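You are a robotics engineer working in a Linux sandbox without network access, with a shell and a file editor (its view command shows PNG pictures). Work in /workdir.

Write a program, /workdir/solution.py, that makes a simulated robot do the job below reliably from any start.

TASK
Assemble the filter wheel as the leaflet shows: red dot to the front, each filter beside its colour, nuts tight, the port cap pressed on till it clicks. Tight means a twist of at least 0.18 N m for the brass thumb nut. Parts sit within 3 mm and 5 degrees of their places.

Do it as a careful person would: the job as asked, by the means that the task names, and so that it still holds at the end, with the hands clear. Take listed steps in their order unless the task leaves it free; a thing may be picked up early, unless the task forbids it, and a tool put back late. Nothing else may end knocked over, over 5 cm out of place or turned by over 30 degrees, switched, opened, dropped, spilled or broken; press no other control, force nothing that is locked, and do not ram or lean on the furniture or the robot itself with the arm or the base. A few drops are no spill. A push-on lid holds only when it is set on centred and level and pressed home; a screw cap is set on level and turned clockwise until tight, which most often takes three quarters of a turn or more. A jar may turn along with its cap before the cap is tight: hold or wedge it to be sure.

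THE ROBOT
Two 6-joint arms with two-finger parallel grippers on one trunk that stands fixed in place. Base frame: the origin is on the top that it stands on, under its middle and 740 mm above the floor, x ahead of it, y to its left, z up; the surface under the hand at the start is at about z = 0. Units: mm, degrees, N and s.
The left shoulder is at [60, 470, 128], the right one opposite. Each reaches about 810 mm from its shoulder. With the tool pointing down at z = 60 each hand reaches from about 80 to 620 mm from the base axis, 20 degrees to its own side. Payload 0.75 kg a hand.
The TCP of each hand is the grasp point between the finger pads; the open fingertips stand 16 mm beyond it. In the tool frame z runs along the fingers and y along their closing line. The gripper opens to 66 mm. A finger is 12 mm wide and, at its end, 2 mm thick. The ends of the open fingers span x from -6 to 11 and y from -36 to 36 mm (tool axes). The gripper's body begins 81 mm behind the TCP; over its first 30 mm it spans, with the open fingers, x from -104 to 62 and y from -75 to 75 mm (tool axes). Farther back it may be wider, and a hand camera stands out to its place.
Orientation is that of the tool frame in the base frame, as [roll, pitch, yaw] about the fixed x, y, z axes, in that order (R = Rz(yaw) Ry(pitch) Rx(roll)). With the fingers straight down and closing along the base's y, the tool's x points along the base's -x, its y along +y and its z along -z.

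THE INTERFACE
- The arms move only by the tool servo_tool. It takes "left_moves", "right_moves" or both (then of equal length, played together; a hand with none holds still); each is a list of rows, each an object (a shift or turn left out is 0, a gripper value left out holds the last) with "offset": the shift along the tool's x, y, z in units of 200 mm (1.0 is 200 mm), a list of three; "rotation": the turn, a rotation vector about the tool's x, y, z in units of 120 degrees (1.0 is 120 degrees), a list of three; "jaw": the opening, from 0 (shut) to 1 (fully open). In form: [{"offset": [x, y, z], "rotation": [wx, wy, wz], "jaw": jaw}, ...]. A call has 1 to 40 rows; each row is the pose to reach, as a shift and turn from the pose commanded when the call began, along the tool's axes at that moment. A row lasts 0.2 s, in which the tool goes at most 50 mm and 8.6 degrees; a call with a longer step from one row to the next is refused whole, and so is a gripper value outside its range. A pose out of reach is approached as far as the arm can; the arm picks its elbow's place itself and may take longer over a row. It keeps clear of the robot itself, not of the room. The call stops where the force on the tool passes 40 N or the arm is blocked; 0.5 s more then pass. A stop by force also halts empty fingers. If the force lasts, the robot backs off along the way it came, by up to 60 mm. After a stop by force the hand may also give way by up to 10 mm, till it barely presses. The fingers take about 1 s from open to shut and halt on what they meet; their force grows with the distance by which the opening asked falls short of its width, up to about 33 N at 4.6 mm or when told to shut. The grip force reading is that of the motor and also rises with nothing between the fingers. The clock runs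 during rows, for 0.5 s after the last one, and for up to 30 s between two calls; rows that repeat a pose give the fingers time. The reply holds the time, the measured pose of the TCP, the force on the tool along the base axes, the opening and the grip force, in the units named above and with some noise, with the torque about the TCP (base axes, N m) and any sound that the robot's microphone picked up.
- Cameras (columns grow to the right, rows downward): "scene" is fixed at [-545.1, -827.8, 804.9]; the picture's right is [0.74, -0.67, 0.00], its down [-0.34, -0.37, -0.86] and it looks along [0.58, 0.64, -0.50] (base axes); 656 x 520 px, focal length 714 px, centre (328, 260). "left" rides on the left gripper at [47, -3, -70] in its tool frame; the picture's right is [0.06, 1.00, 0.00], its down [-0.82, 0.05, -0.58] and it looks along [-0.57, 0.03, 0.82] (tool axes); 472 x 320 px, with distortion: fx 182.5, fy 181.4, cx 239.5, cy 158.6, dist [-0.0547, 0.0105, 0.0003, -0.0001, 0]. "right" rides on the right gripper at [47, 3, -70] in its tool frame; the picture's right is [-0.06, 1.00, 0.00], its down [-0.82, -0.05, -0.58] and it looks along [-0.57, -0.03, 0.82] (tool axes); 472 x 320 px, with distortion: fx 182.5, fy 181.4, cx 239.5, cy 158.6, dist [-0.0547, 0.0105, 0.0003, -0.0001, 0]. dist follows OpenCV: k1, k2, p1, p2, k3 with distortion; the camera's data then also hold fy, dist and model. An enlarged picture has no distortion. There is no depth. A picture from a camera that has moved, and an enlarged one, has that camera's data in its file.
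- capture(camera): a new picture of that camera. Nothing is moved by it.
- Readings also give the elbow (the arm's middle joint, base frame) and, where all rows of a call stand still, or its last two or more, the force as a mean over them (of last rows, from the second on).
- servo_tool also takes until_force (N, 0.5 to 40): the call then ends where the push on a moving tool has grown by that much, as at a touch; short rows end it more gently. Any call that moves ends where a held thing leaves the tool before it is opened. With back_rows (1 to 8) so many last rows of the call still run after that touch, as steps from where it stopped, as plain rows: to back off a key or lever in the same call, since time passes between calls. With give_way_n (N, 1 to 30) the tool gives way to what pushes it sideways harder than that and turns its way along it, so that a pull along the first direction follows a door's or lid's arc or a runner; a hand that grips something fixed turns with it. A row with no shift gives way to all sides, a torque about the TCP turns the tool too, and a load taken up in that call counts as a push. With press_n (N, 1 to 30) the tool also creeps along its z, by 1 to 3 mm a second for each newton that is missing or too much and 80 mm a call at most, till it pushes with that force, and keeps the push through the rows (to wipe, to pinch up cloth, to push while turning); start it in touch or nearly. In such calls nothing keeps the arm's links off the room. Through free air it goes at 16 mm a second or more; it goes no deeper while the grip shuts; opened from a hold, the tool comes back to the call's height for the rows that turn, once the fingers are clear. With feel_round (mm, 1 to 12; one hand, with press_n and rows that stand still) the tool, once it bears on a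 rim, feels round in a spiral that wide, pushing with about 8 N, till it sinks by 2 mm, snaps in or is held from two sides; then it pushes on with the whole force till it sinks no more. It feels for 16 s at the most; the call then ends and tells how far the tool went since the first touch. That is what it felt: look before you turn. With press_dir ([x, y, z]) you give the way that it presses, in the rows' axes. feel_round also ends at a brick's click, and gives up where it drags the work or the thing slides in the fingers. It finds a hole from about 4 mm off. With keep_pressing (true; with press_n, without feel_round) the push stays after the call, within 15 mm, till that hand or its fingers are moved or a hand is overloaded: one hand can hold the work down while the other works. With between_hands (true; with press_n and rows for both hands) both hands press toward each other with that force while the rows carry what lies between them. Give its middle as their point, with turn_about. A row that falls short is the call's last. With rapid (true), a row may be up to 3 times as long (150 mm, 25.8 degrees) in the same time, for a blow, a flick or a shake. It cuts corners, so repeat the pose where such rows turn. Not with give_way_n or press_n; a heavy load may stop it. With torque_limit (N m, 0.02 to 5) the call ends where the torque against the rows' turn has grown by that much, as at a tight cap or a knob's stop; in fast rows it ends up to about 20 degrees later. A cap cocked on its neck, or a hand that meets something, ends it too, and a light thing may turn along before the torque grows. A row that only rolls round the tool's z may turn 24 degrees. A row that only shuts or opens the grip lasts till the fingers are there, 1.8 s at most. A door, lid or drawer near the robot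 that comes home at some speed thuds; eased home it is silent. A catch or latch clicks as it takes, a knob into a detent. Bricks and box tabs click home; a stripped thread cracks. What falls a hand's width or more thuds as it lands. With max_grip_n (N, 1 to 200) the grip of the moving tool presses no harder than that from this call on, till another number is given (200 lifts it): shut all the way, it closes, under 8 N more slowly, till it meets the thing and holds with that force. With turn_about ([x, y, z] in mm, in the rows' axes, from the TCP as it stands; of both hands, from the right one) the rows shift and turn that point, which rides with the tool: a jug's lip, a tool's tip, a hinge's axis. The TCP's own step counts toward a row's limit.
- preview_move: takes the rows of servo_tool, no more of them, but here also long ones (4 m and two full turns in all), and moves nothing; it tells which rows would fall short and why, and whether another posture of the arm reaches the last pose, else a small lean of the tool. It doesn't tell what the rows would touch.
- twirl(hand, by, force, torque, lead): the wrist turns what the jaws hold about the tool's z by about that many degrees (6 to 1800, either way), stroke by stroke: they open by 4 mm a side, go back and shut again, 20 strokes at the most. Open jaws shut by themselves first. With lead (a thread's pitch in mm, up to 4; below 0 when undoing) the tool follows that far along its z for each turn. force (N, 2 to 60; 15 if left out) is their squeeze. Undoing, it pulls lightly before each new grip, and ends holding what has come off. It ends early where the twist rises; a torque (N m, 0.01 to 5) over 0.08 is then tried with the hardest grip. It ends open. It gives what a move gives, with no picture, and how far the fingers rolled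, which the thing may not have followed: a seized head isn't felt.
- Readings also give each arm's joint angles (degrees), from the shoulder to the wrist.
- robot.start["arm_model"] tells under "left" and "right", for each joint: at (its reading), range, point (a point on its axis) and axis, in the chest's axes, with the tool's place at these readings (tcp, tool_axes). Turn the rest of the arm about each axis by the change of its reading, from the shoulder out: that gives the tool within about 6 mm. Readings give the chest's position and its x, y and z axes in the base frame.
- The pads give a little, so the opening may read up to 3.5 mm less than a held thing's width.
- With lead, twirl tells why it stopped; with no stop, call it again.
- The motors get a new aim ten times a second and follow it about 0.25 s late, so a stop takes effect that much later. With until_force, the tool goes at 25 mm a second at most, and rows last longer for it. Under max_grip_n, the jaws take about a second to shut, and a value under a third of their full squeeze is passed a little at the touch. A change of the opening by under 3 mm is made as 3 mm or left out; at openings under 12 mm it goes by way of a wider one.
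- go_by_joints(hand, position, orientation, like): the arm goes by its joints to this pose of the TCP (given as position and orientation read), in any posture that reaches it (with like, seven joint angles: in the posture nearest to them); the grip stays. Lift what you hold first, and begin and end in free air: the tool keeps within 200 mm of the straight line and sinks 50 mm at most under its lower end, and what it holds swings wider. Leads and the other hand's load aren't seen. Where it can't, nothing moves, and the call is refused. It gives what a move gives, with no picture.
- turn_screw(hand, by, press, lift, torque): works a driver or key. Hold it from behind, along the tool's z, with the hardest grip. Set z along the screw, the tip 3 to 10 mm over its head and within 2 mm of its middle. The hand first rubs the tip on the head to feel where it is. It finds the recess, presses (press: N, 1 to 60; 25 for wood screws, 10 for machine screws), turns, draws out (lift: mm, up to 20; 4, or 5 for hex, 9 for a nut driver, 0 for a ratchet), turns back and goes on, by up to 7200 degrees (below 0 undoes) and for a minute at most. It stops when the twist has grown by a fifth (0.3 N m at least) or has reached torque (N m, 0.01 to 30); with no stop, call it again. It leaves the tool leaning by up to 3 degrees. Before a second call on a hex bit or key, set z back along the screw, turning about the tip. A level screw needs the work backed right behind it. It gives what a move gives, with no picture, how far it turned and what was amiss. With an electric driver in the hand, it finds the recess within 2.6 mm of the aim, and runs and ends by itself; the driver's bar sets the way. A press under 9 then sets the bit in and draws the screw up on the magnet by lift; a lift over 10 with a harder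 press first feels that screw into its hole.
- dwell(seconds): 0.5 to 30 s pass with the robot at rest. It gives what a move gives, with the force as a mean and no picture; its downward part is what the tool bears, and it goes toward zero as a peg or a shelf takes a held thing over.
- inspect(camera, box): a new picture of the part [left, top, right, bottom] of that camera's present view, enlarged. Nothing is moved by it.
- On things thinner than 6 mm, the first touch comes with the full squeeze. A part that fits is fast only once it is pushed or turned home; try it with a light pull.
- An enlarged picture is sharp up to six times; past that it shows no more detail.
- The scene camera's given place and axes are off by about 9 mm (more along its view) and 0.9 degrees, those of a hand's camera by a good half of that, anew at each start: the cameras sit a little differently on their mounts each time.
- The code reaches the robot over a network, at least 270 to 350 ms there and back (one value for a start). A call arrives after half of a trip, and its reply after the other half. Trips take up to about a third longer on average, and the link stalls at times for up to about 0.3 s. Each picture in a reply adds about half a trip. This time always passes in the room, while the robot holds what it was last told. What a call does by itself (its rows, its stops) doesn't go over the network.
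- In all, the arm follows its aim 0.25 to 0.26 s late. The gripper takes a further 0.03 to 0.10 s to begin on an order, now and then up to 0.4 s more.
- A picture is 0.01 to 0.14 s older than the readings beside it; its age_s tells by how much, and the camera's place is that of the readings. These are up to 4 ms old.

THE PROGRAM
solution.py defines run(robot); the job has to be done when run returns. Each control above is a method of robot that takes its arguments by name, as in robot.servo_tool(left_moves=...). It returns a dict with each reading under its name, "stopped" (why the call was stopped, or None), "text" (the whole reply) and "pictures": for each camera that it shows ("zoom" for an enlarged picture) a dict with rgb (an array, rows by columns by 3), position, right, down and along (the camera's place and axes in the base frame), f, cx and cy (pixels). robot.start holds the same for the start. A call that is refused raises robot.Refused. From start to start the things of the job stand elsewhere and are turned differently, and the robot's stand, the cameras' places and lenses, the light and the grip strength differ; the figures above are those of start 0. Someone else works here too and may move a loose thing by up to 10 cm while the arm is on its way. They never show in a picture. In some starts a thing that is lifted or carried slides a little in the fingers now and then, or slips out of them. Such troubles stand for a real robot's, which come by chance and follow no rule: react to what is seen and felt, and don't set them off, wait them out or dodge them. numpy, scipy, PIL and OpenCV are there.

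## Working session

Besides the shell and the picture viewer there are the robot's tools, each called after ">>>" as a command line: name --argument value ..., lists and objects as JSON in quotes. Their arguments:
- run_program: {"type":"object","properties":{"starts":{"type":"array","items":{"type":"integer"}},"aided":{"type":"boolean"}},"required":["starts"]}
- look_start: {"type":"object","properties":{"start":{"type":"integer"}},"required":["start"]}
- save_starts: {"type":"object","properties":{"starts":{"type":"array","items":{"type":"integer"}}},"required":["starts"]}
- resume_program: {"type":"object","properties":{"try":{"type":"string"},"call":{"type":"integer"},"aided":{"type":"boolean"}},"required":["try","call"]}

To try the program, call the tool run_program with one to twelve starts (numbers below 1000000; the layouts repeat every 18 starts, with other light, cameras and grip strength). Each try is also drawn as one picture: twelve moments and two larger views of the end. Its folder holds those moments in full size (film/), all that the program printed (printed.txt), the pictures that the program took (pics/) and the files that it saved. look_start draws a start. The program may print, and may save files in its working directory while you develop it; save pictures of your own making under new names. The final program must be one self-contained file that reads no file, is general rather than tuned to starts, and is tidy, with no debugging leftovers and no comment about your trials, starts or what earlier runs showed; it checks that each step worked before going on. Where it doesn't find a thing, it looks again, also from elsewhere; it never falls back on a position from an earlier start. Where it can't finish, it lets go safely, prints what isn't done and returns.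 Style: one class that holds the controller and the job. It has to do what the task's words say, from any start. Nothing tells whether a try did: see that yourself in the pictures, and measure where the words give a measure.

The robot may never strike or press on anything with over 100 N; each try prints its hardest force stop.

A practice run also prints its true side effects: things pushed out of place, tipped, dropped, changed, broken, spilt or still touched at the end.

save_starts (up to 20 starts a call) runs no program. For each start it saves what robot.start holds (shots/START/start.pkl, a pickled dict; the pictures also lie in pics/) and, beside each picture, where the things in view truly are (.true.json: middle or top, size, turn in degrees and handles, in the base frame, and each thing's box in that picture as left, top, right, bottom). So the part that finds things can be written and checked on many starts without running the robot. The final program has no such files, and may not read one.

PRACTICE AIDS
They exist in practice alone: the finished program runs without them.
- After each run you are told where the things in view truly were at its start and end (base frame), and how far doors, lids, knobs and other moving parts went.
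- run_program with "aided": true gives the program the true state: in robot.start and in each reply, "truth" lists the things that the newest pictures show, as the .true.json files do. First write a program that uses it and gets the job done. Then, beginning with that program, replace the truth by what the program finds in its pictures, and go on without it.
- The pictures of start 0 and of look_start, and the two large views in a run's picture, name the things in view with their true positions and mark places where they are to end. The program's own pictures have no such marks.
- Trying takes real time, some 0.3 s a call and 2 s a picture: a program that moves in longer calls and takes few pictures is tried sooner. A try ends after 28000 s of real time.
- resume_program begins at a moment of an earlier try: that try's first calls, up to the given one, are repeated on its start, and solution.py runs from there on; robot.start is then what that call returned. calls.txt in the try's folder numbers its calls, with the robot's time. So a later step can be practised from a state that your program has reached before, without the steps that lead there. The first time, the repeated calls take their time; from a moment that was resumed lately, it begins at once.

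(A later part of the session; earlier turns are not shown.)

```bash
cd /workdir && ls && wc -l src/* && cat src/a_geo.py src/b_parts.py
```

```text
build.sh
dev
ext.py
mont.py
pics
runs
shots
solution.py
src
start0
  444 src/a_geo.py
   36 src/b_parts.py
  352 src/c_ctl.py
  399 src/d_job.py
   52 src/z_dev.py
 1283 total
"""Assemble the filter wheel: bush, pocket wheel, eight cells, cover, three nuts, port cap.

Both arms are first calibrated against the base of the filter wheel, seen by their hand cameras.
Every part is then found by its look, measured by fitting its edges, picked up, measured again
in the fingers, set on its seat, and checked there.

Lengths are in mm and poses are 4 x 4 matrices. The origin of a part is the middle of its
underside. That of the base is the foot of its shaft, and its front lies toward -x.
"""
from collections import namedtuple

import cv2
import numpy as np
from scipy.optimize import least_squares
from scipy.spatial.transform import Rotation


# ---------------------------------------------------------------- poses

def frame(position=(0, 0, 0), turn=(0, 0, 0)):
    """The pose with this position and this rotation vector (degrees)."""
    pose = np.eye(4)
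    pose[:3, :3] = cv2.Rodrigues(np.radians(np.asarray(turn, float)))[0]
    pose[:3, 3] = position
    return pose


def yawed(angle, position=(0, 0, 0)):
    return frame(position, (0, 0, angle))


def raised(pose, by):
    return frame((0, 0, by)) @ pose


def invert(pose):
    inverse = np.eye(4)
    inverse[:3, :3] = pose[:3, :3].T
    inverse[:3, 3] = -pose[:3, :3].T @ pose[:3, 3]
    return inverse


def transform(pose, points):
    return np.asarray(points, float) @ pose[:3, :3].T + pose[:3, 3]


def difference(origin, pose):
    """Shift and rotation vector (degrees) from origin to pose, along the axes of origin."""
    step = invert(origin) @ pose
    return np.r_[step[:3, 3], Rotation.from_matrix(step[:3, :3]).as_rotvec(degrees=True)]


def yaw_of(pose):
    return np.degrees(np.arctan2(-pose[0, 1], pose[1, 1]))


def yaw_toward(way):
    return np.degrees(np.arctan2(way[1], way[0]))


def tilt_of(pose):
    return np.degrees(np.arccos(min(abs(pose[2, 2]), 1.0)))


def wrap(angle):
    return (angle + 180) % 360 - 180


def downward(position, yaw, lean=0):
    """The tool pointing down; at yaw 0 its camera looks ahead, and a lean swings it that way."""
    return yawed(yaw, position) @ frame(turn=(0, 180 - lean, 0))


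def span(limit, step):
    return np.arange(-int(limit / step), int(limit / step) + 1) * step


def grid(xs, ys, zs):
    return np.stack(np.meshgrid(xs, ys, zs, indexing="ij"), -1).reshape(-1, 3).astype(float)


# ---------------------------------------------------------------- shapes
# An edge point is a row (x, y, z, tangent). A solid is an upright cylinder (x, y, foot, top, r).

def ring(x, y, z, radius, count=24):
    angle = (np.arange(count) + 0.5) * 2 * np.pi / count
    cos, sin, zero = np.cos(angle), np.sin(angle), np.zeros(count)
    return np.c_[x + radius * cos, y + radius * sin, z + zero, -sin, cos, zero]


def line(start, end, count):
    way = np.subtract(end, start, dtype=float)
    share = (np.arange(count)[:, None] + 1) / (count + 1)
    return np.c_[start + share * way, np.tile(way / np.linalg.norm(way), (count, 1))]


def triangle(tip, back, half_width, z):
    corners = [(tip, 0, z), (back, half_width, z), (back, -half_width, z)]
    return np.vstack([line(corners[i - 1], corners[i], 4) for i in range(3)])


def hidden(points, eye, solids):
    """Which of the points lie behind one of the solids."""
    ray = eye - points
    behind = np.zeros(len(points), bool)
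    for x, y, foot, top, radius in solids:
        enter = np.maximum((foot - points[:, 2]) / ray[:, 2], 0)
        leave = (top - points[:, 2]) / ray[:, 2]
        start = points[:, :2] - (x, y)
        nearest = -(start * ray[:, :2]).sum(1) / ((ray[:, :2] ** 2).sum(1) + 1e-9)
        nearest = np.clip(nearest, enter, np.maximum(leave, enter))
        miss = np.linalg.norm(start + nearest[:, None] * ray[:, :2], axis=1)
        behind |= (leave > enter + 1e-4) & (miss < radius - 0.03)
    return behind


def outline(eye, solids, marks=(), screens=()):
    """The edge points of the solids and the marks that the eye sees; screens only hide."""
    edges = list(marks)
    for x, y, foot, top, radius in solids:
        count = int(np.clip(3 * radius, 12, 64))
        edges += [ring(x, y, top, radius, count), ring(x, y, foot, radius, count)]
        toward = np.arctan2(eye[1] - y, eye[0] - x)
        aside = np.arccos(min(radius / np.hypot(eye[0] - x, eye[1] - y), 1))
        for angle in (toward - aside, toward + aside) if aside > 0 else ():
            flank = (x + radius * np.cos(angle), y + radius * np.sin(angle))
            edges.append(line((*flank, foot), (*flank, top), int(np.clip((top - foot) / 3, 1, 8))))
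    edges = np.vstack(edges)
    return edges[~hidden(edges[:, :3], eye, [*solids, *screens])]


TABLE_TO_BASE = 26.3
POSTS = ((-62.0, 62.0), (-62.0, -62.0), (68.0, 0.0))
POST_TOP, STUD_TOP, SHAFT_TOP = 34.9, 49.65, 32.4
POST_SOLIDS = [solid for x, y in POSTS
               for solid in ((x, y, 0, POST_TOP, 5.96), (x, y, POST_TOP, STUD_TOP - 1, 2.98))]
SHAFT_SOLID = (0, 0, 0, SHAFT_TOP - 1.4, 5.9)
PORT_X = -42.0


def base_edges(eye, screens=()):
    marks = [ring(PORT_X, 0, 1.26, 14.1), ring(PORT_X, 0, 1.26, 10.21),
             triangle(-72.9, -61.4, 6.66, 0)]
    marks += [ring(x, y, STUD_TOP, 1.92, 8) for x, y in POSTS]
    marks += [line((x, -72, -1.93), (x, 72, -1.93), 20) for x in (-75.7, 79.5) if eye[0] / x < 1]
    marks += [line((-72, y, -1.93), (74, y, -1.93), 20) for y in (-75.55, 75.55) if eye[1] / y < 1]
    return outline(eye, [*POST_SOLIDS, SHAFT_SOLID], marks, screens)


WHEEL_TOP, POCKET_FLOOR, BUSH_HEIGHT = 7.1, 1.9, 10.0
POCKET_WAYS = [-np.array([np.cos(k * np.pi / 4), np.sin(k * np.pi / 4)]) for k in range(8)]
WHEEL_SOLIDS = [(0, 0, 0, WHEEL_TOP, 58.36), (0, 0, WHEEL_TOP, 22, 12.9)]
EYELET_TOP, PORT_TOP, KNOB_X = 3.8, 15.8, 5.0
COVER_SOLIDS = [(KNOB_X, 0, 10.4, 24, 14.97), (PORT_X, 0, 5.8, PORT_TOP, 13.12),
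                (PORT_X, 0, 5, 5.8, 16.58), *[(x, y, 0.6, EYELET_TOP, 7.46) for x, y in POSTS]]


def wheel_edges(eye, screens=()):
    marks = [triangle(-12.9, -6.16, 3.88, 22)]
    marks += [ring(*21.46 * way, WHEEL_TOP, 5.17, 10) for way in POCKET_WAYS]
    marks += [ring(*42 * way, WHEEL_TOP, 13.76) for way in POCKET_WAYS[1:]]
    return outline(eye, WHEEL_SOLIDS, marks, screens)


def cover_edges(eye, screens=()):
    marks = [ring(PORT_X, 0, PORT_TOP, 10.37)]
    marks += [ring(x, y, EYELET_TOP, 3.54, 12) for x, y in POSTS]
    marks += [line((x, -74, 3.7), (x, 74, 3.7), 12) for x in (-74, 78.2)]
    marks += [line((-74, y, 3.7), (78, y, 3.7), 12) for y in (-74, 74)]
    return outline(eye, COVER_SOLIDS, marks, screens)


def bush_edges(eye):
    upper, lower = ring(0, 0, 8.95, 6.15, 32), ring(0, 0, 0.74, 6.15, 32)
    facing = upper[:, :2] @ eye[:2] / np.hypot(*eye[:2])
    return np.vstack([outline(eye, [(0, 0, 0.3, 9.5, 11)]), upper[facing > 2], lower[facing < -3]])


def cell_edges(eye):
    return outline(eye, [(0, 0, 0.6, 15, 12.7)], [ring(0, 0, 15, 10.12, 32)])


def nut_edges(eye):
    return outline(eye, [(0, 0, 3.4, 14, 12.88)], [ring(0, 0, 14, 3.34, 24)])


def cap_edges(eye):
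    return outline(eye, [(0, 0, 0.8, 11.6, 16.78)])


FINGER_CORNERS = np.array([(8.47, 0, 16), (8.47, 1.4, 16), (13.69, 11.9, -10.04), (-1.73, 0, 16.07),
                           (-20.31, 4.9, -39.8), (13.46, 28.6, -30), (-23, 5, -55),
                           (16, 60, -45), (-46, 60, -70), (-46, 5, -70)])


def finger_corners(gap):
    return [(FINGER_CORNERS + (0, gap / 2, 0)) * (1, side, 1) for side in (1, -1)]


def finger_edges(gap):
    return np.vstack([line(corners[a], corners[b], count) for corners in finger_corners(gap)
                      for a, b, count in ((0, 3, 8), (1, 2, 22), (3, 4, 22))])


def hand_points(gap):
    """Points on the outside of the fingers, the hand's camera and the gripper's body."""
    points = [grid((25, 47, 70), (-22, 0, 22), [-46]),
              grid(np.linspace(-104, 62, 7), span(75, 25), [-81])]
    for rise, thickness in ((0, 2), (7, 4.5), (14, 7.2), (26, 12), (36, 20), (46, 29), (60, 45)):
        across = np.linspace(-2 - rise / 3, 9 + min(rise, 25) / 5, 4)
        points.append(grid(across, (-gap / 2 - thickness, gap / 2 + thickness), [16 - rise]))
    return np.vstack(points)


def placed(pose, solids):
    return [(*transform(pose, (x, y, foot)), top + pose[2, 3], radius)
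            for x, y, foot, top, radius in solids]


def crowding(points, solids, margin):
    """A measure of how far the points come within margin of the solids."""
    x, y, _, top, radius = np.transpose(solids)
    aside = np.hypot(points[:, :1] - x, points[:, 1:2] - y) - radius
    room = np.maximum(aside, points[:, 2:] - top).min(1)
    return (np.maximum(1 - room / margin, 0) ** 2).sum()


# ---------------------------------------------------------------- pictures
# A view is a picture as the robot gives it, with "pose" (where its camera truly was), "blind"
# (the pixels that show the fingers or what they hold) and "pixels" (the picture as floats).

def camera_pose(picture):
    pose = frame(picture["position"])
    axes = np.array([picture["right"], picture["down"], picture["along"]]).T
    pose[:3, :3] = Rotation.from_matrix(axes).as_matrix()
    return pose


def project(view, points):
    """Column and row of points that are given in the camera's frame."""
    flat = points[..., :2] / np.maximum(points[..., 2:], 1e-3)
    if "dist" in view:
        k1, k2, p1, p2, k3 = view["dist"]
        x, y = flat[..., 0], flat[..., 1]
        square = np.minimum(x * x + y * y, 4)
        gain = 1 + square * (k1 + square * (k2 + square * k3))
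        flat = np.stack([x * gain + 2 * p1 * x * y + p2 * (square + 2 * x * x),
                         y * gain + p1 * (square + 2 * y * y) + 2 * p2 * x * y], -1)
    pixels = flat * (view["f"], view.get("fy", view["f"])) + (view["cx"] - 0.5, view["cy"] - 0.5)
    return np.clip(pixels, -3e4, 3e4)


def paint(view, mask, points):
    """Fill the convex hull of points that are given in the camera's frame."""
    hull = cv2.convexHull(project(view, points).round().astype(np.int32))
    return cv2.fillConvexPoly(mask, hull, 1)


def lookup(view, image, pixels):
    """The image's values at the pixels, and which of the pixels are in open sight."""
    size = np.array(view["blind"].shape[::-1])
    index = pixels.round().astype(int).clip(0, size - 1)
    rows, columns = index[..., 1], index[..., 0]
    inside = ((index > 2) & (index < size - 3)).all(-1)
    return image[rows, columns], inside & ~view["blind"][rows, columns]


def edge_normals(view, seen, edges):
    points = transform(seen, edges[:, :3])
    pixels = project(view, points)
    along = project(view, points + 0.1 * edges[:, 3:] @ seen[:3, :3].T) - pixels
    along /= np.linalg.norm(along, axis=1)[:, None] + 1e-9
    return pixels, np.c_[along[:, 1], -along[:, 0]]


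def sweep(view, shape, pose, shifts, turns=((0, 0, 0),), blur=1.5):
    """Of these shifts and turns of the pose, the one that lays the shape best on edges."""
    smooth = cv2.GaussianBlur(view["pixels"], (0, 0), blur)
    slopes = np.stack([cv2.Sobel(smooth, -1, 1, 0), cv2.Sobel(smooth, -1, 0, 1)], -1) * blur
    best_score, best = -1.0, pose
    for turn in turns:
        turned = pose @ frame(turn=turn)
        seen = invert(view["pose"]) @ turned
        edges = shape(invert(seen)[:3, 3])
        edges = edges[::1 + len(edges) // 200]
        normals = edge_normals(view, seen, edges)[1]
        slope, clear = lookup(view, slopes,
                              project(view, transform(seen, edges[:, :3] + shifts[:, None])))
        across = np.linalg.norm(np.einsum("spcd,pd->spc", slope, normals), axis=-1)
        scores = (np.minimum(across, 100) * clear).sum(1)
        if scores.max() > best_score:
            best_score, best = scores.max(), turned @ frame(shifts[scores.argmax()])
    return best


def nearest_edges(view, pixels, normals, reach):
    """How far along each normal the nearest clear edge lies (NaN where there is none)."""
    steps = np.arange(-reach - 1.5, reach + 1.51, 0.5)
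    profile = 0
    for aside in (-1, 0, 1):
        spots = pixels[:, None] + steps[:, None] * normals[:, None]
        spots = (spots + aside * normals[:, None, ::-1] * (-1, 1)).astype(np.float32)
        profile = profile + cv2.remap(view["pixels"], spots[..., 0], spots[..., 1],
                                      cv2.INTER_CUBIC, borderMode=cv2.BORDER_REPLICATE) / 3
    rise = profile[:, 4:] - profile[:, :-4] + profile[:, 3:-1] - profile[:, 1:-3]
    rise, steps = np.linalg.norm(rise, axis=2), steps[3:-3]
    before, at, after = rise[:, :-2], rise[:, 1:-1], rise[:, 2:]
    peak = (at > before) & (at >= after) & (at > 18)
    merit = peak * np.minimum(at, 120) * np.exp(-0.5 * (steps / (0.6 * reach)) ** 2)
    best = np.arange(len(pixels)), merit.argmax(1)
    bend = np.minimum(before[best] - 2 * at[best] + after[best], -1e-6)
    offsets = steps[best[1]] + 0.25 * (before[best] - after[best]) / bend
    return np.where(peak.any(1), offsets, np.nan)


def fit(view, shape, pose, spread, reaches=(5, 3, 2, 2)):
    """Refine a pose that is good to within spread (3 shifts, 3 turns) on the shape's edges.

    Gives the pose, the share of the edge points in sight that match, and the information matrix.
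    """
    guess, stiffness = pose, np.diag(np.asarray(spread, float) ** -2)
    to_camera = invert(view["pose"])
    for reach in reaches:
        edges = shape(invert(to_camera @ pose)[:3, 3])
        pixels, normals = edge_normals(view, to_camera @ pose, edges)
        clear = lookup(view, view["blind"], pixels)[1]
        if clear.sum() < 20:
            return guess, 0.0, np.zeros((6, 6))
        offsets = nearest_edges(view, pixels[clear], normals[clear], reach)
        found = np.flatnonzero(clear)[np.isfinite(offsets)]
        points, normals = edges[found, :3], normals[found]
        aims = (pixels[found] * normals).sum(1) + offsets[np.isfinite(offsets)]
        for _ in range(4):
            here, *nudged = [
                (project(view, transform(to_camera @ pose, points + nudge)) * normals).sum(1)
                for nudge in np.vstack([np.zeros(3), np.eye(3) * 0.01])]
            slope = (np.array(nudged) - here).T / 0.01
            slope = np.c_[slope, np.radians(np.cross(points, slope))]
            misses = aims - here
            weighted = slope.T / (1 + (4 * misses / reach) ** 2)
            information = weighted @ slope
            step = np.linalg.solve(information + stiffness,
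                                   weighted @ misses - stiffness @ difference(guess, pose))
            pose = pose @ frame(step[:3], step[3:])
    return pose, (abs(misses) < 0.45 * reaches[-1]).sum() / clear.sum(), information


def measure(view, shape, pose, doubt, turn_doubt, spread):
    """Fit a shape that stands within doubt mm and turn_doubt degrees of the pose."""
    pixel = np.linalg.norm(view["pose"][:3, 3] - pose[:3, 3]) / view["f"]
    for shift, turn, blur in ((max(doubt / 6, 3 * pixel), 4.0, 2.5), (pixel, 0.5, 1.2)):
        shifts = grid(span(doubt, shift), span(doubt, shift), [0])
        pose = sweep(view, shape, pose, shifts, grid([0], [0], span(turn_doubt, turn)), blur)
        doubt, turn_doubt = 1.2 * shift, min(turn_doubt, 3)
    return fit(view, shape, pose, spread, (4, 3, 2.5, 2.5))[:2]


def weights(information):
    """The matrix that scales the miss of a fitted pose to its standard deviations."""
    spread = np.linalg.inv(information + 1e-4 * np.eye(6)) + np.diag([0.2] * 3 + [0.08] * 3) ** 2
    return np.linalg.cholesky(np.linalg.inv(spread)).T


# ---------------------------------------------------------------- the table from above

MAP_STEP = 2.0
MAP = np.stack(np.meshgrid(np.arange(-20, 680, MAP_STEP), span(620, MAP_STEP), indexing="ij"), -1)


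def top_view(view, height=8.0):
    """The view laid out on MAP at this height, taking the table round about as white.

    Gives hue, saturation, brightness, and a weight that is 0 out of sight and 1 from right above.
    """
    points = np.dstack([MAP, np.full(MAP.shape[:2], height)])
    seen = transform(invert(view["pose"]), points)
    colour, clear = lookup(view, cv2.GaussianBlur(view["pixels"], (0, 0), 0.7), project(view, seen))
    steepness = (view["pose"][2, 3] - height) / np.linalg.norm(seen, axis=-1)
    weight = (clear & (seen[..., 2] > 0) & (steepness > 0.45)) * steepness ** 4
    table = (weight > 0) & (abs(MAP[..., 0] - 270) < 230) & (abs(MAP[..., 1]) < 480)
    white = np.percentile(colour[table], 70, axis=0) if table.any() else 255
    colour = (colour / (white + 1e-3)).astype(np.float32)
    hue, saturation, _ = cv2.split(cv2.cvtColor(colour, cv2.COLOR_RGB2HSV))
    bright = colour.mean(2)
    bare = ((weight > 0) & (saturation < 0.15) & (bright > 0.6)).astype(np.float32)
    around = (cv2.blur(bright * bare, (35, 35)) + 0.02) / (cv2.blur(bare, (35, 35)) + 0.02)
    return hue, saturation, bright / around, weight


def ramp(values, low, high):
    return np.clip((values - low) / (high - low), 0, 1)


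def hued(middle, width):
    return lambda hue, saturation, bright: ((abs(wrap(hue - middle)) < width)
                                            * ramp(saturation, 0.15, 0.4))


def greyish(hue, saturation, bright):
    return ramp(bright, 0.9, 0.65) * ramp(bright, 0.2, 0.35) * ramp(saturation, 0.35, 0.2)


def blackish(hue, saturation, bright):
    return ramp(bright, 0.8, 0.5) * ramp(saturation * bright, 0.15, 0.08)


def whitish(hue, saturation, bright):
    return ramp(bright, 0.95, 1.2) * ramp(saturation, 0.3, 0.15)


def slate(hue, saturation, bright):
    return (abs(hue - 205) < 18) * (saturation > 0.2) * (bright < 0.8)


def annulus(inner, outer):
    steps = span(outer, MAP_STEP)
    distance = np.hypot(*np.meshgrid(steps, steps))
    inside = (distance >= inner) & (distance <= outer)
    return inside.astype(np.float32) / inside.sum()


def likeness(layers, colour, hole, radius):
    """For each place on MAP, how much more this ring has the colour than what lies round it."""
    total, weights_seen = 0, 0.02
    for *tones, weight in layers:
        clear = (weight > 0).astype(np.float32)
        tint = colour(*tones).astype(np.float32) * clear
        shares, sights = [], []
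        for kernel in (annulus(hole, radius - 1), annulus(radius + 4, radius + 9), annulus(0, hole / 2)):
            sights.append(cv2.filter2D(clear, -1, kernel))
            shares.append(cv2.filter2D(tint, -1, kernel) / (sights[-1] + 1e-3))
        weight = weight * ramp(sights[0], 0.5, 1)
        rest = (shares[1] + shares[2]) / 2 if hole else shares[1]
        total, weights_seen = total + weight * (shares[0] - rest), weights_seen + weight
    return total / weights_seen


def peaks(scores, least, apart):
    """The places on MAP where the scores peak, best first."""
    scores, found = scores.copy(), []
    while scores.max() > least and len(found) < 6:
        found.append(MAP.reshape(-1, 2)[scores.argmax()])
        scores[np.linalg.norm(MAP - found[-1], axis=-1) < apart] = 0
    return found


def at(image, spots):
    """The values of an image laid out on MAP at these places."""
    index = ((np.asarray(spots)[..., :2] - MAP[0, 0]) / MAP_STEP).round().astype(int)
    index = index.clip(0, np.array(MAP.shape[:2]) - 1)
    return image[index[..., 0], index[..., 1]]


# ---------------------------------------------------------------- the parts
# A part is found as a ring (hole, radius) of its colour, and is gripped where it is width wide,
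# with the TCP at grip. It belongs at seat on its carrier, which it first meets entry mm higher;
# rest mm above its seat it stops, till it is screwed or pressed home.

Part = namedtuple("Part", "name edges colour hole radius extent width grip carrier seat entry rest",
                  defaults=[0.0])

CELL_COLOURS = {"red": hued(0, 10), "orange": hued(22, 10), "yellow": hued(51, 8),
                "green": hued(130, 22), "teal": hued(183, 14), "blue": hued(227, 15),
                "purple": hued(267, 20), "grey": greyish}
BUSH = Part("bush", bush_edges, whitish, 6.5, 11.5, 11, 22, (0, 0, 18.7),
            "base", (0, 0, 0), SHAFT_TOP)
WHEEL = Part("wheel", wheel_edges, blackish, 0, 58, 59, 25.8, (0, 0, 27.5),
             "base", (0, 0, BUSH_HEIGHT), SHAFT_TOP - BUSH_HEIGHT)
CELLS = [Part(f"{name} cell", cell_edges, colour, 0, 11 if name == "grey" else 12.7, 13, 25.4,
              (0, 0, 24.2), "wheel", (*42 * way, POCKET_FLOOR), WHEEL_TOP - POCKET_FLOOR)
         for (name, colour), way in zip(CELL_COLOURS.items(), POCKET_WAYS)]
COVER = Part("cover", cover_edges, blackish, 0, 15, 108, 30, (KNOB_X, 0, 29),
             "base", (0, 0, POST_TOP), STUD_TOP - POST_TOP)
NUTS = [Part(f"{name} nut", nut_edges, hued(39, 9), 0, 12.8, 13, 25.8, (0, 0, 20),
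             "base", (*post, POST_TOP + EYELET_TOP), STUD_TOP - POST_TOP - EYELET_TOP, 6.0)
        for name, post in zip(("left", "right", "back"), POSTS)]
CAP = Part("port cap", cap_edges, hued(0, 10), 0, 16.8, 17, 33.6, (0, 0, 19.5),
           "cover", (PORT_X, 0, 5.8), PORT_TOP - 5.8, 6.0)
STEPS = [BUSH, WHEEL, *CELLS, COVER, *NUTS, CAP]
KEYED = (WHEEL, COVER)
```

```bash
cd /workdir && cat src/c_ctl.py
```

```text
# ---------------------------------------------------------------- the robot

HANDS = ("left", "right")
SIDE = {"left": 1, "right": -1}
DRIVEN = [0, 1, 3, 4, 5, 6]        # the joints of the seven read that move
WRIST_TO_TCP = 200.0
ARM_REACH = 597.0                  # shoulder to wrist, with the elbow still a little bent
ROLL_LIMIT = 155.0
FULL_GAP = 66.0
FINGERTIP = 16.0
TRAVEL = 135.0                     # the TCP's height between places
HOVER = 9.0                        # how far above its entry a part is lined up
OPENING, RELEASE = 8.0, 3.5        # the room beside each finger, in taking and in letting go
PAD_MIDDLE = 2.5
NUT_GRIP, STROKE = 21.5, 300.0
FERRY_COST = 30.0
CLUTTER_HEIGHT = 45.0
ROBOT_SOLIDS = [(0, 0, 0, 70, 47), (-10, 0, 0, 400, 32),
                *[(60, y, 0, top, radius) for y in (-470, 470) for top, radius in ((20, 100), (170, 60))]]
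SURVEYS = [((90, 270, 0), (170, 170, -130), (230, 130, 0), (370, 130, 0), (450, 320, 0), (250, 330, 0)),
           ((200, 300, 160), (220, 130, 180), (360, 60, 180), (400, 280, 180), (430, 170, 50), (300, 380, 60))]
# A joint's aim differs from its reading by LAG, and by the friction's PLAY along its last way.
LAG = np.array([0.0, -0.5, -0.42, 0.0, -0.08, 0.0])
PLAY = np.array([0.11, 0.6, 0.38, 0.1, 0.15, 0.1])
SHAKE = np.array([0.6, 1.56, -1.08, 0.66, 0.78, 1.08])      # a swing that frees it from friction


class FilterWheelJob:
    """Holds the calibrated controller of both arms, and does the job with it."""

    def __init__(self, robot):
        self.robot = robot
        self.reading = robot.start
        self.chain, self.mount, self.shoulder = {}, {}, {}
        self.faults = {hand: np.zeros(12) for hand in HANDS}
        self.aim = {}
        chest = np.array(robot.start["chest position"])
        for hand in HANDS:
            model = {key: np.array(robot.start["arm_model"][hand][key])
                     for key in ("at", "point", "axis", "tcp", "tool_axes")}
            axes = model["axis"][DRIVEN]
            tool = frame(model["tcp"] + chest)
            tool[:3, :3] = Rotation.from_matrix(model["tool_axes"].T).as_matrix()
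            self.chain[hand] = (model["at"][DRIVEN], model["point"][DRIVEN] + chest,
                                axes / np.linalg.norm(axes, axis=1)[:, None], tool)
            self.shoulder[hand] = model["point"][1] + chest
            self.mount[hand] = (invert(self.read_pose(hand))
                                @ camera_pose(robot.start["pictures"][hand]))
            self.aim[hand] = self.joints(hand) + LAG
        self.sightings = []
        self.base = self.wheel = self.cover = None
        self.layers, self.clutter, self.surveys = [], [], 0
        self.fitted = []

    # ------------------------------------------------------------ kinematics

    def forward(self, hand, joints):
        """The tool's pose at these joint angles, and how it moves per degree of each."""
        rest, points, axes, tool = self.chain[hand]
        pose, lines = np.eye(4), []
        for angle, point, axis in zip(joints - rest, points, axes):
            lines.append((transform(pose, point), pose[:3, :3] @ axis))
            step = frame(turn=axis * angle)
            step[:3, 3] = point - step[:3, :3] @ point
            pose = pose @ step
        pose = pose @ tool
        points, axes = np.array(lines).swapaxes(0, 1)
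        return pose, np.vstack([np.radians(np.cross(axes, pose[:3, 3] - points)).T, axes.T])

    def inverse(self, hand, pose, joints):
        for _ in range(25):
            here, slope = self.forward(hand, joints)
            miss = (difference(here, pose).reshape(2, 3) @ here[:3, :3].T).ravel()
            step = np.linalg.solve(slope, miss)
            joints = joints + step.clip(-12, 12)
            if abs(step).max() < 1e-3:
                break
        return joints

    def wrist_offset(self, hand, pose):
        return transform(pose, (0, 0, -WRIST_TO_TCP)) - self.shoulder[hand]

    def rough_posture(self, hand, pose):
        wrist = self.wrist_offset(hand, pose)
        waist = np.degrees(np.arctan2(-SIDE[hand] * wrist[1], wrist[0]))
        return np.array([waist, 15, 80, 0, 85, wrap(waist + SIDE[hand] * yaw_of(pose))])

    def can_reach(self, hand, pose):
        return (110 < np.linalg.norm(self.wrist_offset(hand, pose)) <= ARM_REACH - 4
                and abs(self.rough_posture(hand, pose)[5]) < ROLL_LIMIT)

    def posture(self, hand, pose):
        """The joint readings at which the tool truly has this pose."""
        if np.linalg.norm(self.wrist_offset(hand, pose)) > ARM_REACH + 2:
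            raise RuntimeError(f"the {hand} arm cannot reach {pose[:3, 3].round()}")
        return self.inverse(hand, pose, self.rough_posture(hand, pose)) - self.faults[hand][:6]

    def within_reach(self, hand, pose):
        """The pose, drawn in toward the shoulder at the same height if it lies too far out."""
        wrist = self.wrist_offset(hand, pose)
        most = np.sqrt((ARM_REACH - 0.5) ** 2 - wrist[2] ** 2)
        excess = max(1 - most / np.linalg.norm(wrist[:2]), 0)
        return frame((*-excess * wrist[:2], 0)) @ pose

    def read_pose(self, hand):
        turn = Rotation.from_euler("xyz", self.reading[hand + "_orientation"], degrees=True)
        return frame(self.reading[hand + "_position"], turn.as_rotvec(degrees=True))

    def joints(self, hand, read_pose=None):
        """The joint readings, refined by the finer reading of the pose."""
        rough = np.array(self.reading[hand + "_joint angles"])[DRIVEN]
        return self.inverse(hand, self.read_pose(hand) if read_pose is None else read_pose, rough)

    def tool(self, hand, joints=None):
        """Where the tool truly is (or would be at these joint readings)."""
        joints = self.joints(hand) if joints is None else joints
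        return self.forward(hand, joints + self.faults[hand][:6])[0]

    def true_mount(self, hand):
        return self.mount[hand] @ frame(self.faults[hand][6:9], self.faults[hand][9:])

    def gap(self, hand):
        return self.reading[hand + "_finger_gap"]

    # ------------------------------------------------------------ motion

    def learn_aim(self, hand, lead=0, share=1.0):
        """Correct what is believed of the motors' aim by where the joints have come to rest."""
        surprise = self.joints(hand) + LAG + lead - self.aim[hand]
        self.aim[hand] = self.aim[hand] + surprise - (1 - share) * surprise.clip(-0.6, 0.6)

    def servo(self, hand, aims, gap=None, **options):
        """Give the motors these aims, one to a row."""
        first = difference(*(self.forward(hand, aim)[0] for aim in (self.aim[hand], aims[0])))
        count = int(max(np.linalg.norm(first[:3]) / 45, np.linalg.norm(first[3:]) / 8)) + 1
        aims = [*np.linspace(self.aim[hand], aims[0], count + 1)[1:], *aims[1:]]
        while aims:
            batch, aims = aims[:24], aims[24:]
            origin = self.forward(hand, self.aim[hand])[0]
            steps = [difference(origin, self.forward(hand, aim)[0]) for aim in batch]
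            rows = [{"offset": (step[:3] / 200).tolist(), "rotation": (step[3:] / 120).tolist()}
                    for step in steps]
            if gap is not None:
                rows[0]["jaw"] = float(np.clip(gap / FULL_GAP, 0, 1))
            self.reading = self.robot.servo_tool(**{hand + "_moves": rows}, **options)
            self.aim[hand] = batch[-1]
            if self.reading["stopped"]:
                self.learn_aim(hand)
                raise RuntimeError(f"the {hand} arm was stopped: {self.reading['stopped']}")

    def set_gap(self, hand, gap):
        self.servo(hand, [self.aim[hand]], gap)

    def relax(self, hand):
        """Aim at where the arm is, so that it neither pushes nor creeps on."""
        self.servo(hand, [self.joints(hand) + LAG])

    def roll(self, hand, angle, step, **options):
        """Turn the hand clockwise about its own axis. Gives the twist that it then meets."""
        angles = np.linspace(0, angle, int(abs(angle) / step) + 2)[1:]
        rows = [{"rotation": [0, 0, float(angle) / 120]} for angle in angles]
        self.reading = self.robot.servo_tool(**{hand + "_moves": rows}, **options)
        self.aim[hand] = self.aim[hand] - SIDE[hand] * angle * np.eye(6)[5]
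        if self.reading["stopped"]:
            self.learn_aim(hand)
        return self.reading[hand + "_ft_torque"][2]

    def follow(self, hand, path, gap=None, free=True):
        """Run through these joint readings, leading each joint by its play."""
        aims, last, way = [], self.joints(hand), np.zeros(6)
        for joints in path:
            moving = abs(joints - last) > 0.012
            way = np.where(moving, np.sign(joints - last), way)
            last = np.where(moving, joints, last)
            aims.append(joints + LAG + way * PLAY)
        self.servo(hand, aims + aims[-1:], gap)
        if free:
            self.learn_aim(hand, way * PLAY, 0.35)

    def move(self, hand, pose, stride=28.0, **options):
        """Go to the pose along a straight line, by stride mm a row."""
        start, end = self.joints(hand), self.posture(hand, pose)
        origin = self.tool(hand, start)[:3, 3]
        shares = np.linspace(0, 1, 9)
        swing = [self.tool(hand, start + share * (end - start)) for share in shares]
        turn = 8 * max(np.linalg.norm(difference(*pair)[3:]) for pair in zip(swing, swing[1:]))
        count = int(max(np.linalg.norm(pose[:3, 3] - origin) / stride, turn / 6)) + 1
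        path = []
        for share in np.arange(1, count) / count:
            joints = start + share * (end - start) + self.faults[hand][:6]
            between = self.forward(hand, joints)[0]
            between[:3, 3] = origin + share * (pose[:3, 3] - origin)
            between = self.within_reach(hand, between)
            path.append(self.inverse(hand, between, joints) - self.faults[hand][:6])
        self.follow(hand, path + [end], **options)

    def rise(self, hand, height=TRAVEL, **options):
        """Go straight up, at first slowly, if the TCP is below this height."""
        pose = self.tool(hand)
        if pose[2, 3] < height - 5:
            for by, stride in ((min(20, height - pose[2, 3]), 8), (height - pose[2, 3], 28)):
                self.move(hand, self.within_reach(hand, raised(pose, by)), stride, **options)

    def travel(self, hand, pose, **options):
        """Go to the pose by way of the travel height, with the other arm out of the way."""
        for other in HANDS:
            if other != hand and SIDE[other] * self.tool(other)[1, 3] < 400:
                self.park(other)
        self.rise(hand)
        self.move(hand, self.within_reach(hand, raised(pose, max(TRAVEL - pose[2, 3], 0))), **options)
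        if pose[2, 3] < TRAVEL:
            self.move(hand, self.within_reach(hand, pose), 20)

    def park(self, hand):
        self.rise(hand)
        self.move(hand, downward((260, SIDE[hand] * 430, 220), 0))

    def arrive(self, hand, pose, slack=(1.5, 2.5, 1.6)):
        """Come down onto the pose, and anew if the joints stick too far from it."""
        for _ in range(5):
            self.move(hand, self.within_reach(hand, raised(pose, 12)), 15)
            self.move(hand, pose, 5)
            dbg("arrive", difference(pose, self.tool(hand)))
            if (abs(difference(pose, self.tool(hand))[:3]) < slack).all():
                break

    def dip(self, hand, joints):
        """The turn of the shoulder that lowers the tool by a millimetre."""
        return np.eye(6)[1] / -self.forward(hand, joints)[1][2, 1]

    def line_up(self, hand, pose, slack=0.55, turn_slack=1.0):
        """From just above, line the tool up so that the shoulder alone can lower it to the pose.

        The joints stick and slip by a millimetre or so, and land more exactly from a dying swing.
        The wrist makes up for what the arm has missed.
        """
        goal = self.posture(hand, pose)
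        slope = self.forward(hand, goal)[1]
        slope = slope - np.outer(slope[:, 1], slope[2] / slope[2, 1])
        level = [0, 1, 5]
        self.follow(hand, np.linspace(self.joints(hand), goal - HOVER * self.dip(hand, goal), 5)[1:])
        for _ in range(8):
            joints = self.joints(hand)
            step = (goal - joints) * (1, 0, 1, 1, 1, 1)
            miss = slope @ step
            dbg("line", miss, self.tool(hand)[2, 3] - pose[2, 3])
            if np.hypot(*miss[:2]) < slack and abs(miss[5]) < turn_slack and abs(miss[3:5]).max() < 1:
                break
            step[:3] *= abs(step[:3]) * np.linalg.norm(slope[:2, :3], axis=0) > 1.5
            step[3:] = np.linalg.solve(slope[level, 3:], (miss - slope[:, :3] @ step[:3])[level])
            step[3:] *= abs(step[3:]) > (slack / 6, slack / 6, turn_slack / 2)
            swings = [SHAKE * (step != 0) * (1 - row / 12) * (-1) ** (row // 2) for row in range(13)]
            self.servo(hand, joints + step + LAG + np.array(swings))
            believed = self.aim[hand]
            self.learn_aim(hand, share=0.5)
            self.aim[hand] = np.where(step != 0, self.aim[hand], believed)

    # ------------------------------------------------------------ seeing

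    def look(self, camera, around=None):
        """A view by this camera; enlarged so as just to hold the points around, if given."""
        box = None if around is None else self.box_around(camera, around)
        reply = (self.robot.capture(camera=camera) if box is None
                 else self.robot.inspect(camera=camera, box=box))
        view = dict(next(iter(reply["pictures"].values())))
        view["pixels"] = view["rgb"].astype(np.float32)
        view["pose"] = camera_pose(view)
        view["camera"] = camera
        blind = np.zeros(view["rgb"].shape[:2], np.uint8)
        if camera in HANDS:
            view["joints"] = self.joints(camera, view["pose"] @ invert(self.mount[camera]))
            view["pose"] = self.camera_at(camera, view["joints"])
            for corners in finger_corners(self.gap(camera)):
                paint(view, blind, transform(invert(self.true_mount(camera)), corners))
        margin = int(5 + view["f"] / 100)
        view["blind"] = cv2.dilate(blind, np.ones((margin, margin))) > 0
        return view

    def camera_at(self, hand, joints=None):
        return self.tool(hand, joints) @ self.true_mount(hand)

    def box_around(self, hand, points):
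        picture = self.robot.start["pictures"][hand]
        size = np.array(picture["rgb"].shape[1::-1])
        pixels = project(picture, transform(invert(self.camera_at(hand)), points)).clip(0, size)
        share = max(((np.ptp(pixels, axis=0) + 10) / size).max(), 1 / 6)
        if share > 0.8:
            return None
        corner = (pixels.min(0) + pixels.max(0) - share * size) / 2
        corner = corner.clip(0, size * (1 - share))
        return [int(value) for value in (*corner, *corner + share * size)]

    # ------------------------------------------------------------ calibration

    def sight_fingers(self, view):
        """Measure where the camera sits on the hand, by the open fingers in its picture."""
        hand = view["camera"]
        mount, edges = self.true_mount(hand), finger_edges(self.gap(hand))
        view = dict(view, pose=mount, blind=np.zeros_like(view["blind"]))
        shifts = grid(span(12, 1.5), span(12, 1.5), span(24, 2)) @ mount[:3, :3].T
        tool = sweep(view, lambda eye: edges, np.eye(4), shifts)
        tool, match, information = fit(view, lambda eye: edges, tool, (5, 5, 5, 1, 1, 1))
        if match > 0.8:
            self.sightings.append((hand, None, invert(mount) @ tool, weights(information)))
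            self.faults[hand][6:] = difference(self.mount[hand], invert(tool) @ mount)
        return match > 0.8

    def sight_base(self, hand, doubt):
        """Measure the base from where the hand is, when it is known to within doubt mm."""
        view = self.look(hand)
        shifts = grid(span(doubt, 3), span(doubt, 3), [0])
        base = sweep(view, base_edges, self.base, shifts, grid([0], [0], span(doubt / 4, 3)))
        base = fit(view, base_edges, base, (8, 8, 8, 3, 3, 3), (7, 5, 3, 2))[0]
        view = self.look(hand, transform(base, grid((-78, 80), (-78, 78), (0, 40))))
        base, match, information = fit(view, base_edges, base, (8, 8, 8, 3, 3, 3), (3, 2, 2))
        if match > 0.65:
            seen = invert(view["pose"]) @ base
            self.sightings.append((hand, view["joints"], seen, weights(information)))
        return match > 0.65

    def adjust(self):
        """Find the joint offsets, camera mounts and base pose that explain all sightings."""
        usual = np.tile([3, 1, 1, 3, 3, 3, 4, 4, 7, 0.5, 0.5, 0.5], 2)

        def misses(values):
            self.faults = dict(zip(HANDS, values[:24].reshape(2, 12).copy()))
            self.base = yawed(values[26], (*values[24:26], TABLE_TO_BASE))
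            rows = [weight @ (difference(np.eye(4), self.true_mount(hand) @ seen) if joints is None
                              else difference(self.base, self.camera_at(hand, joints) @ seen))
                    for hand, joints, seen, weight in self.sightings]
            return np.concatenate([*rows, values[:24] / usual, (values[24:] - start[24:]) / 50])

        start = np.r_[(*self.faults.values(), self.base[:2, 3], yaw_of(self.base))]
        misses(least_squares(misses, start, loss="soft_l1", ftol=1e-4).x)

    def calibrate(self, hand):
        """Look at the base from all round, from near and from far, till the arm is known."""
        home = yaw_toward(self.base[:2, 3] - self.shoulder[hand][:2])
        count = 0
        for turn, back, height, lean in ((0, 20, 190, 0), (70, 40, 130, 0), (140, 20, 140, 0),
                                         (0, 50, 130, 0), (-70, 40, 130, 0), (-140, 20, 140, 0),
                                         (-20, 140, 125, 0), (0, 220, 170, 10)):
            over = yawed(home + turn, (*self.base[:2, 3], height))
            pose = downward(transform(over, (-back, 0, 0)), home + turn, lean)
            self.move(hand, self.within_reach(hand, pose))
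            if self.sight_base(hand, (60, 30, 15)[min(count, 2)]):
                count += 1
                self.adjust()
        if count < 4:
            raise RuntimeError(f"the {hand} camera does not make out the base")
```

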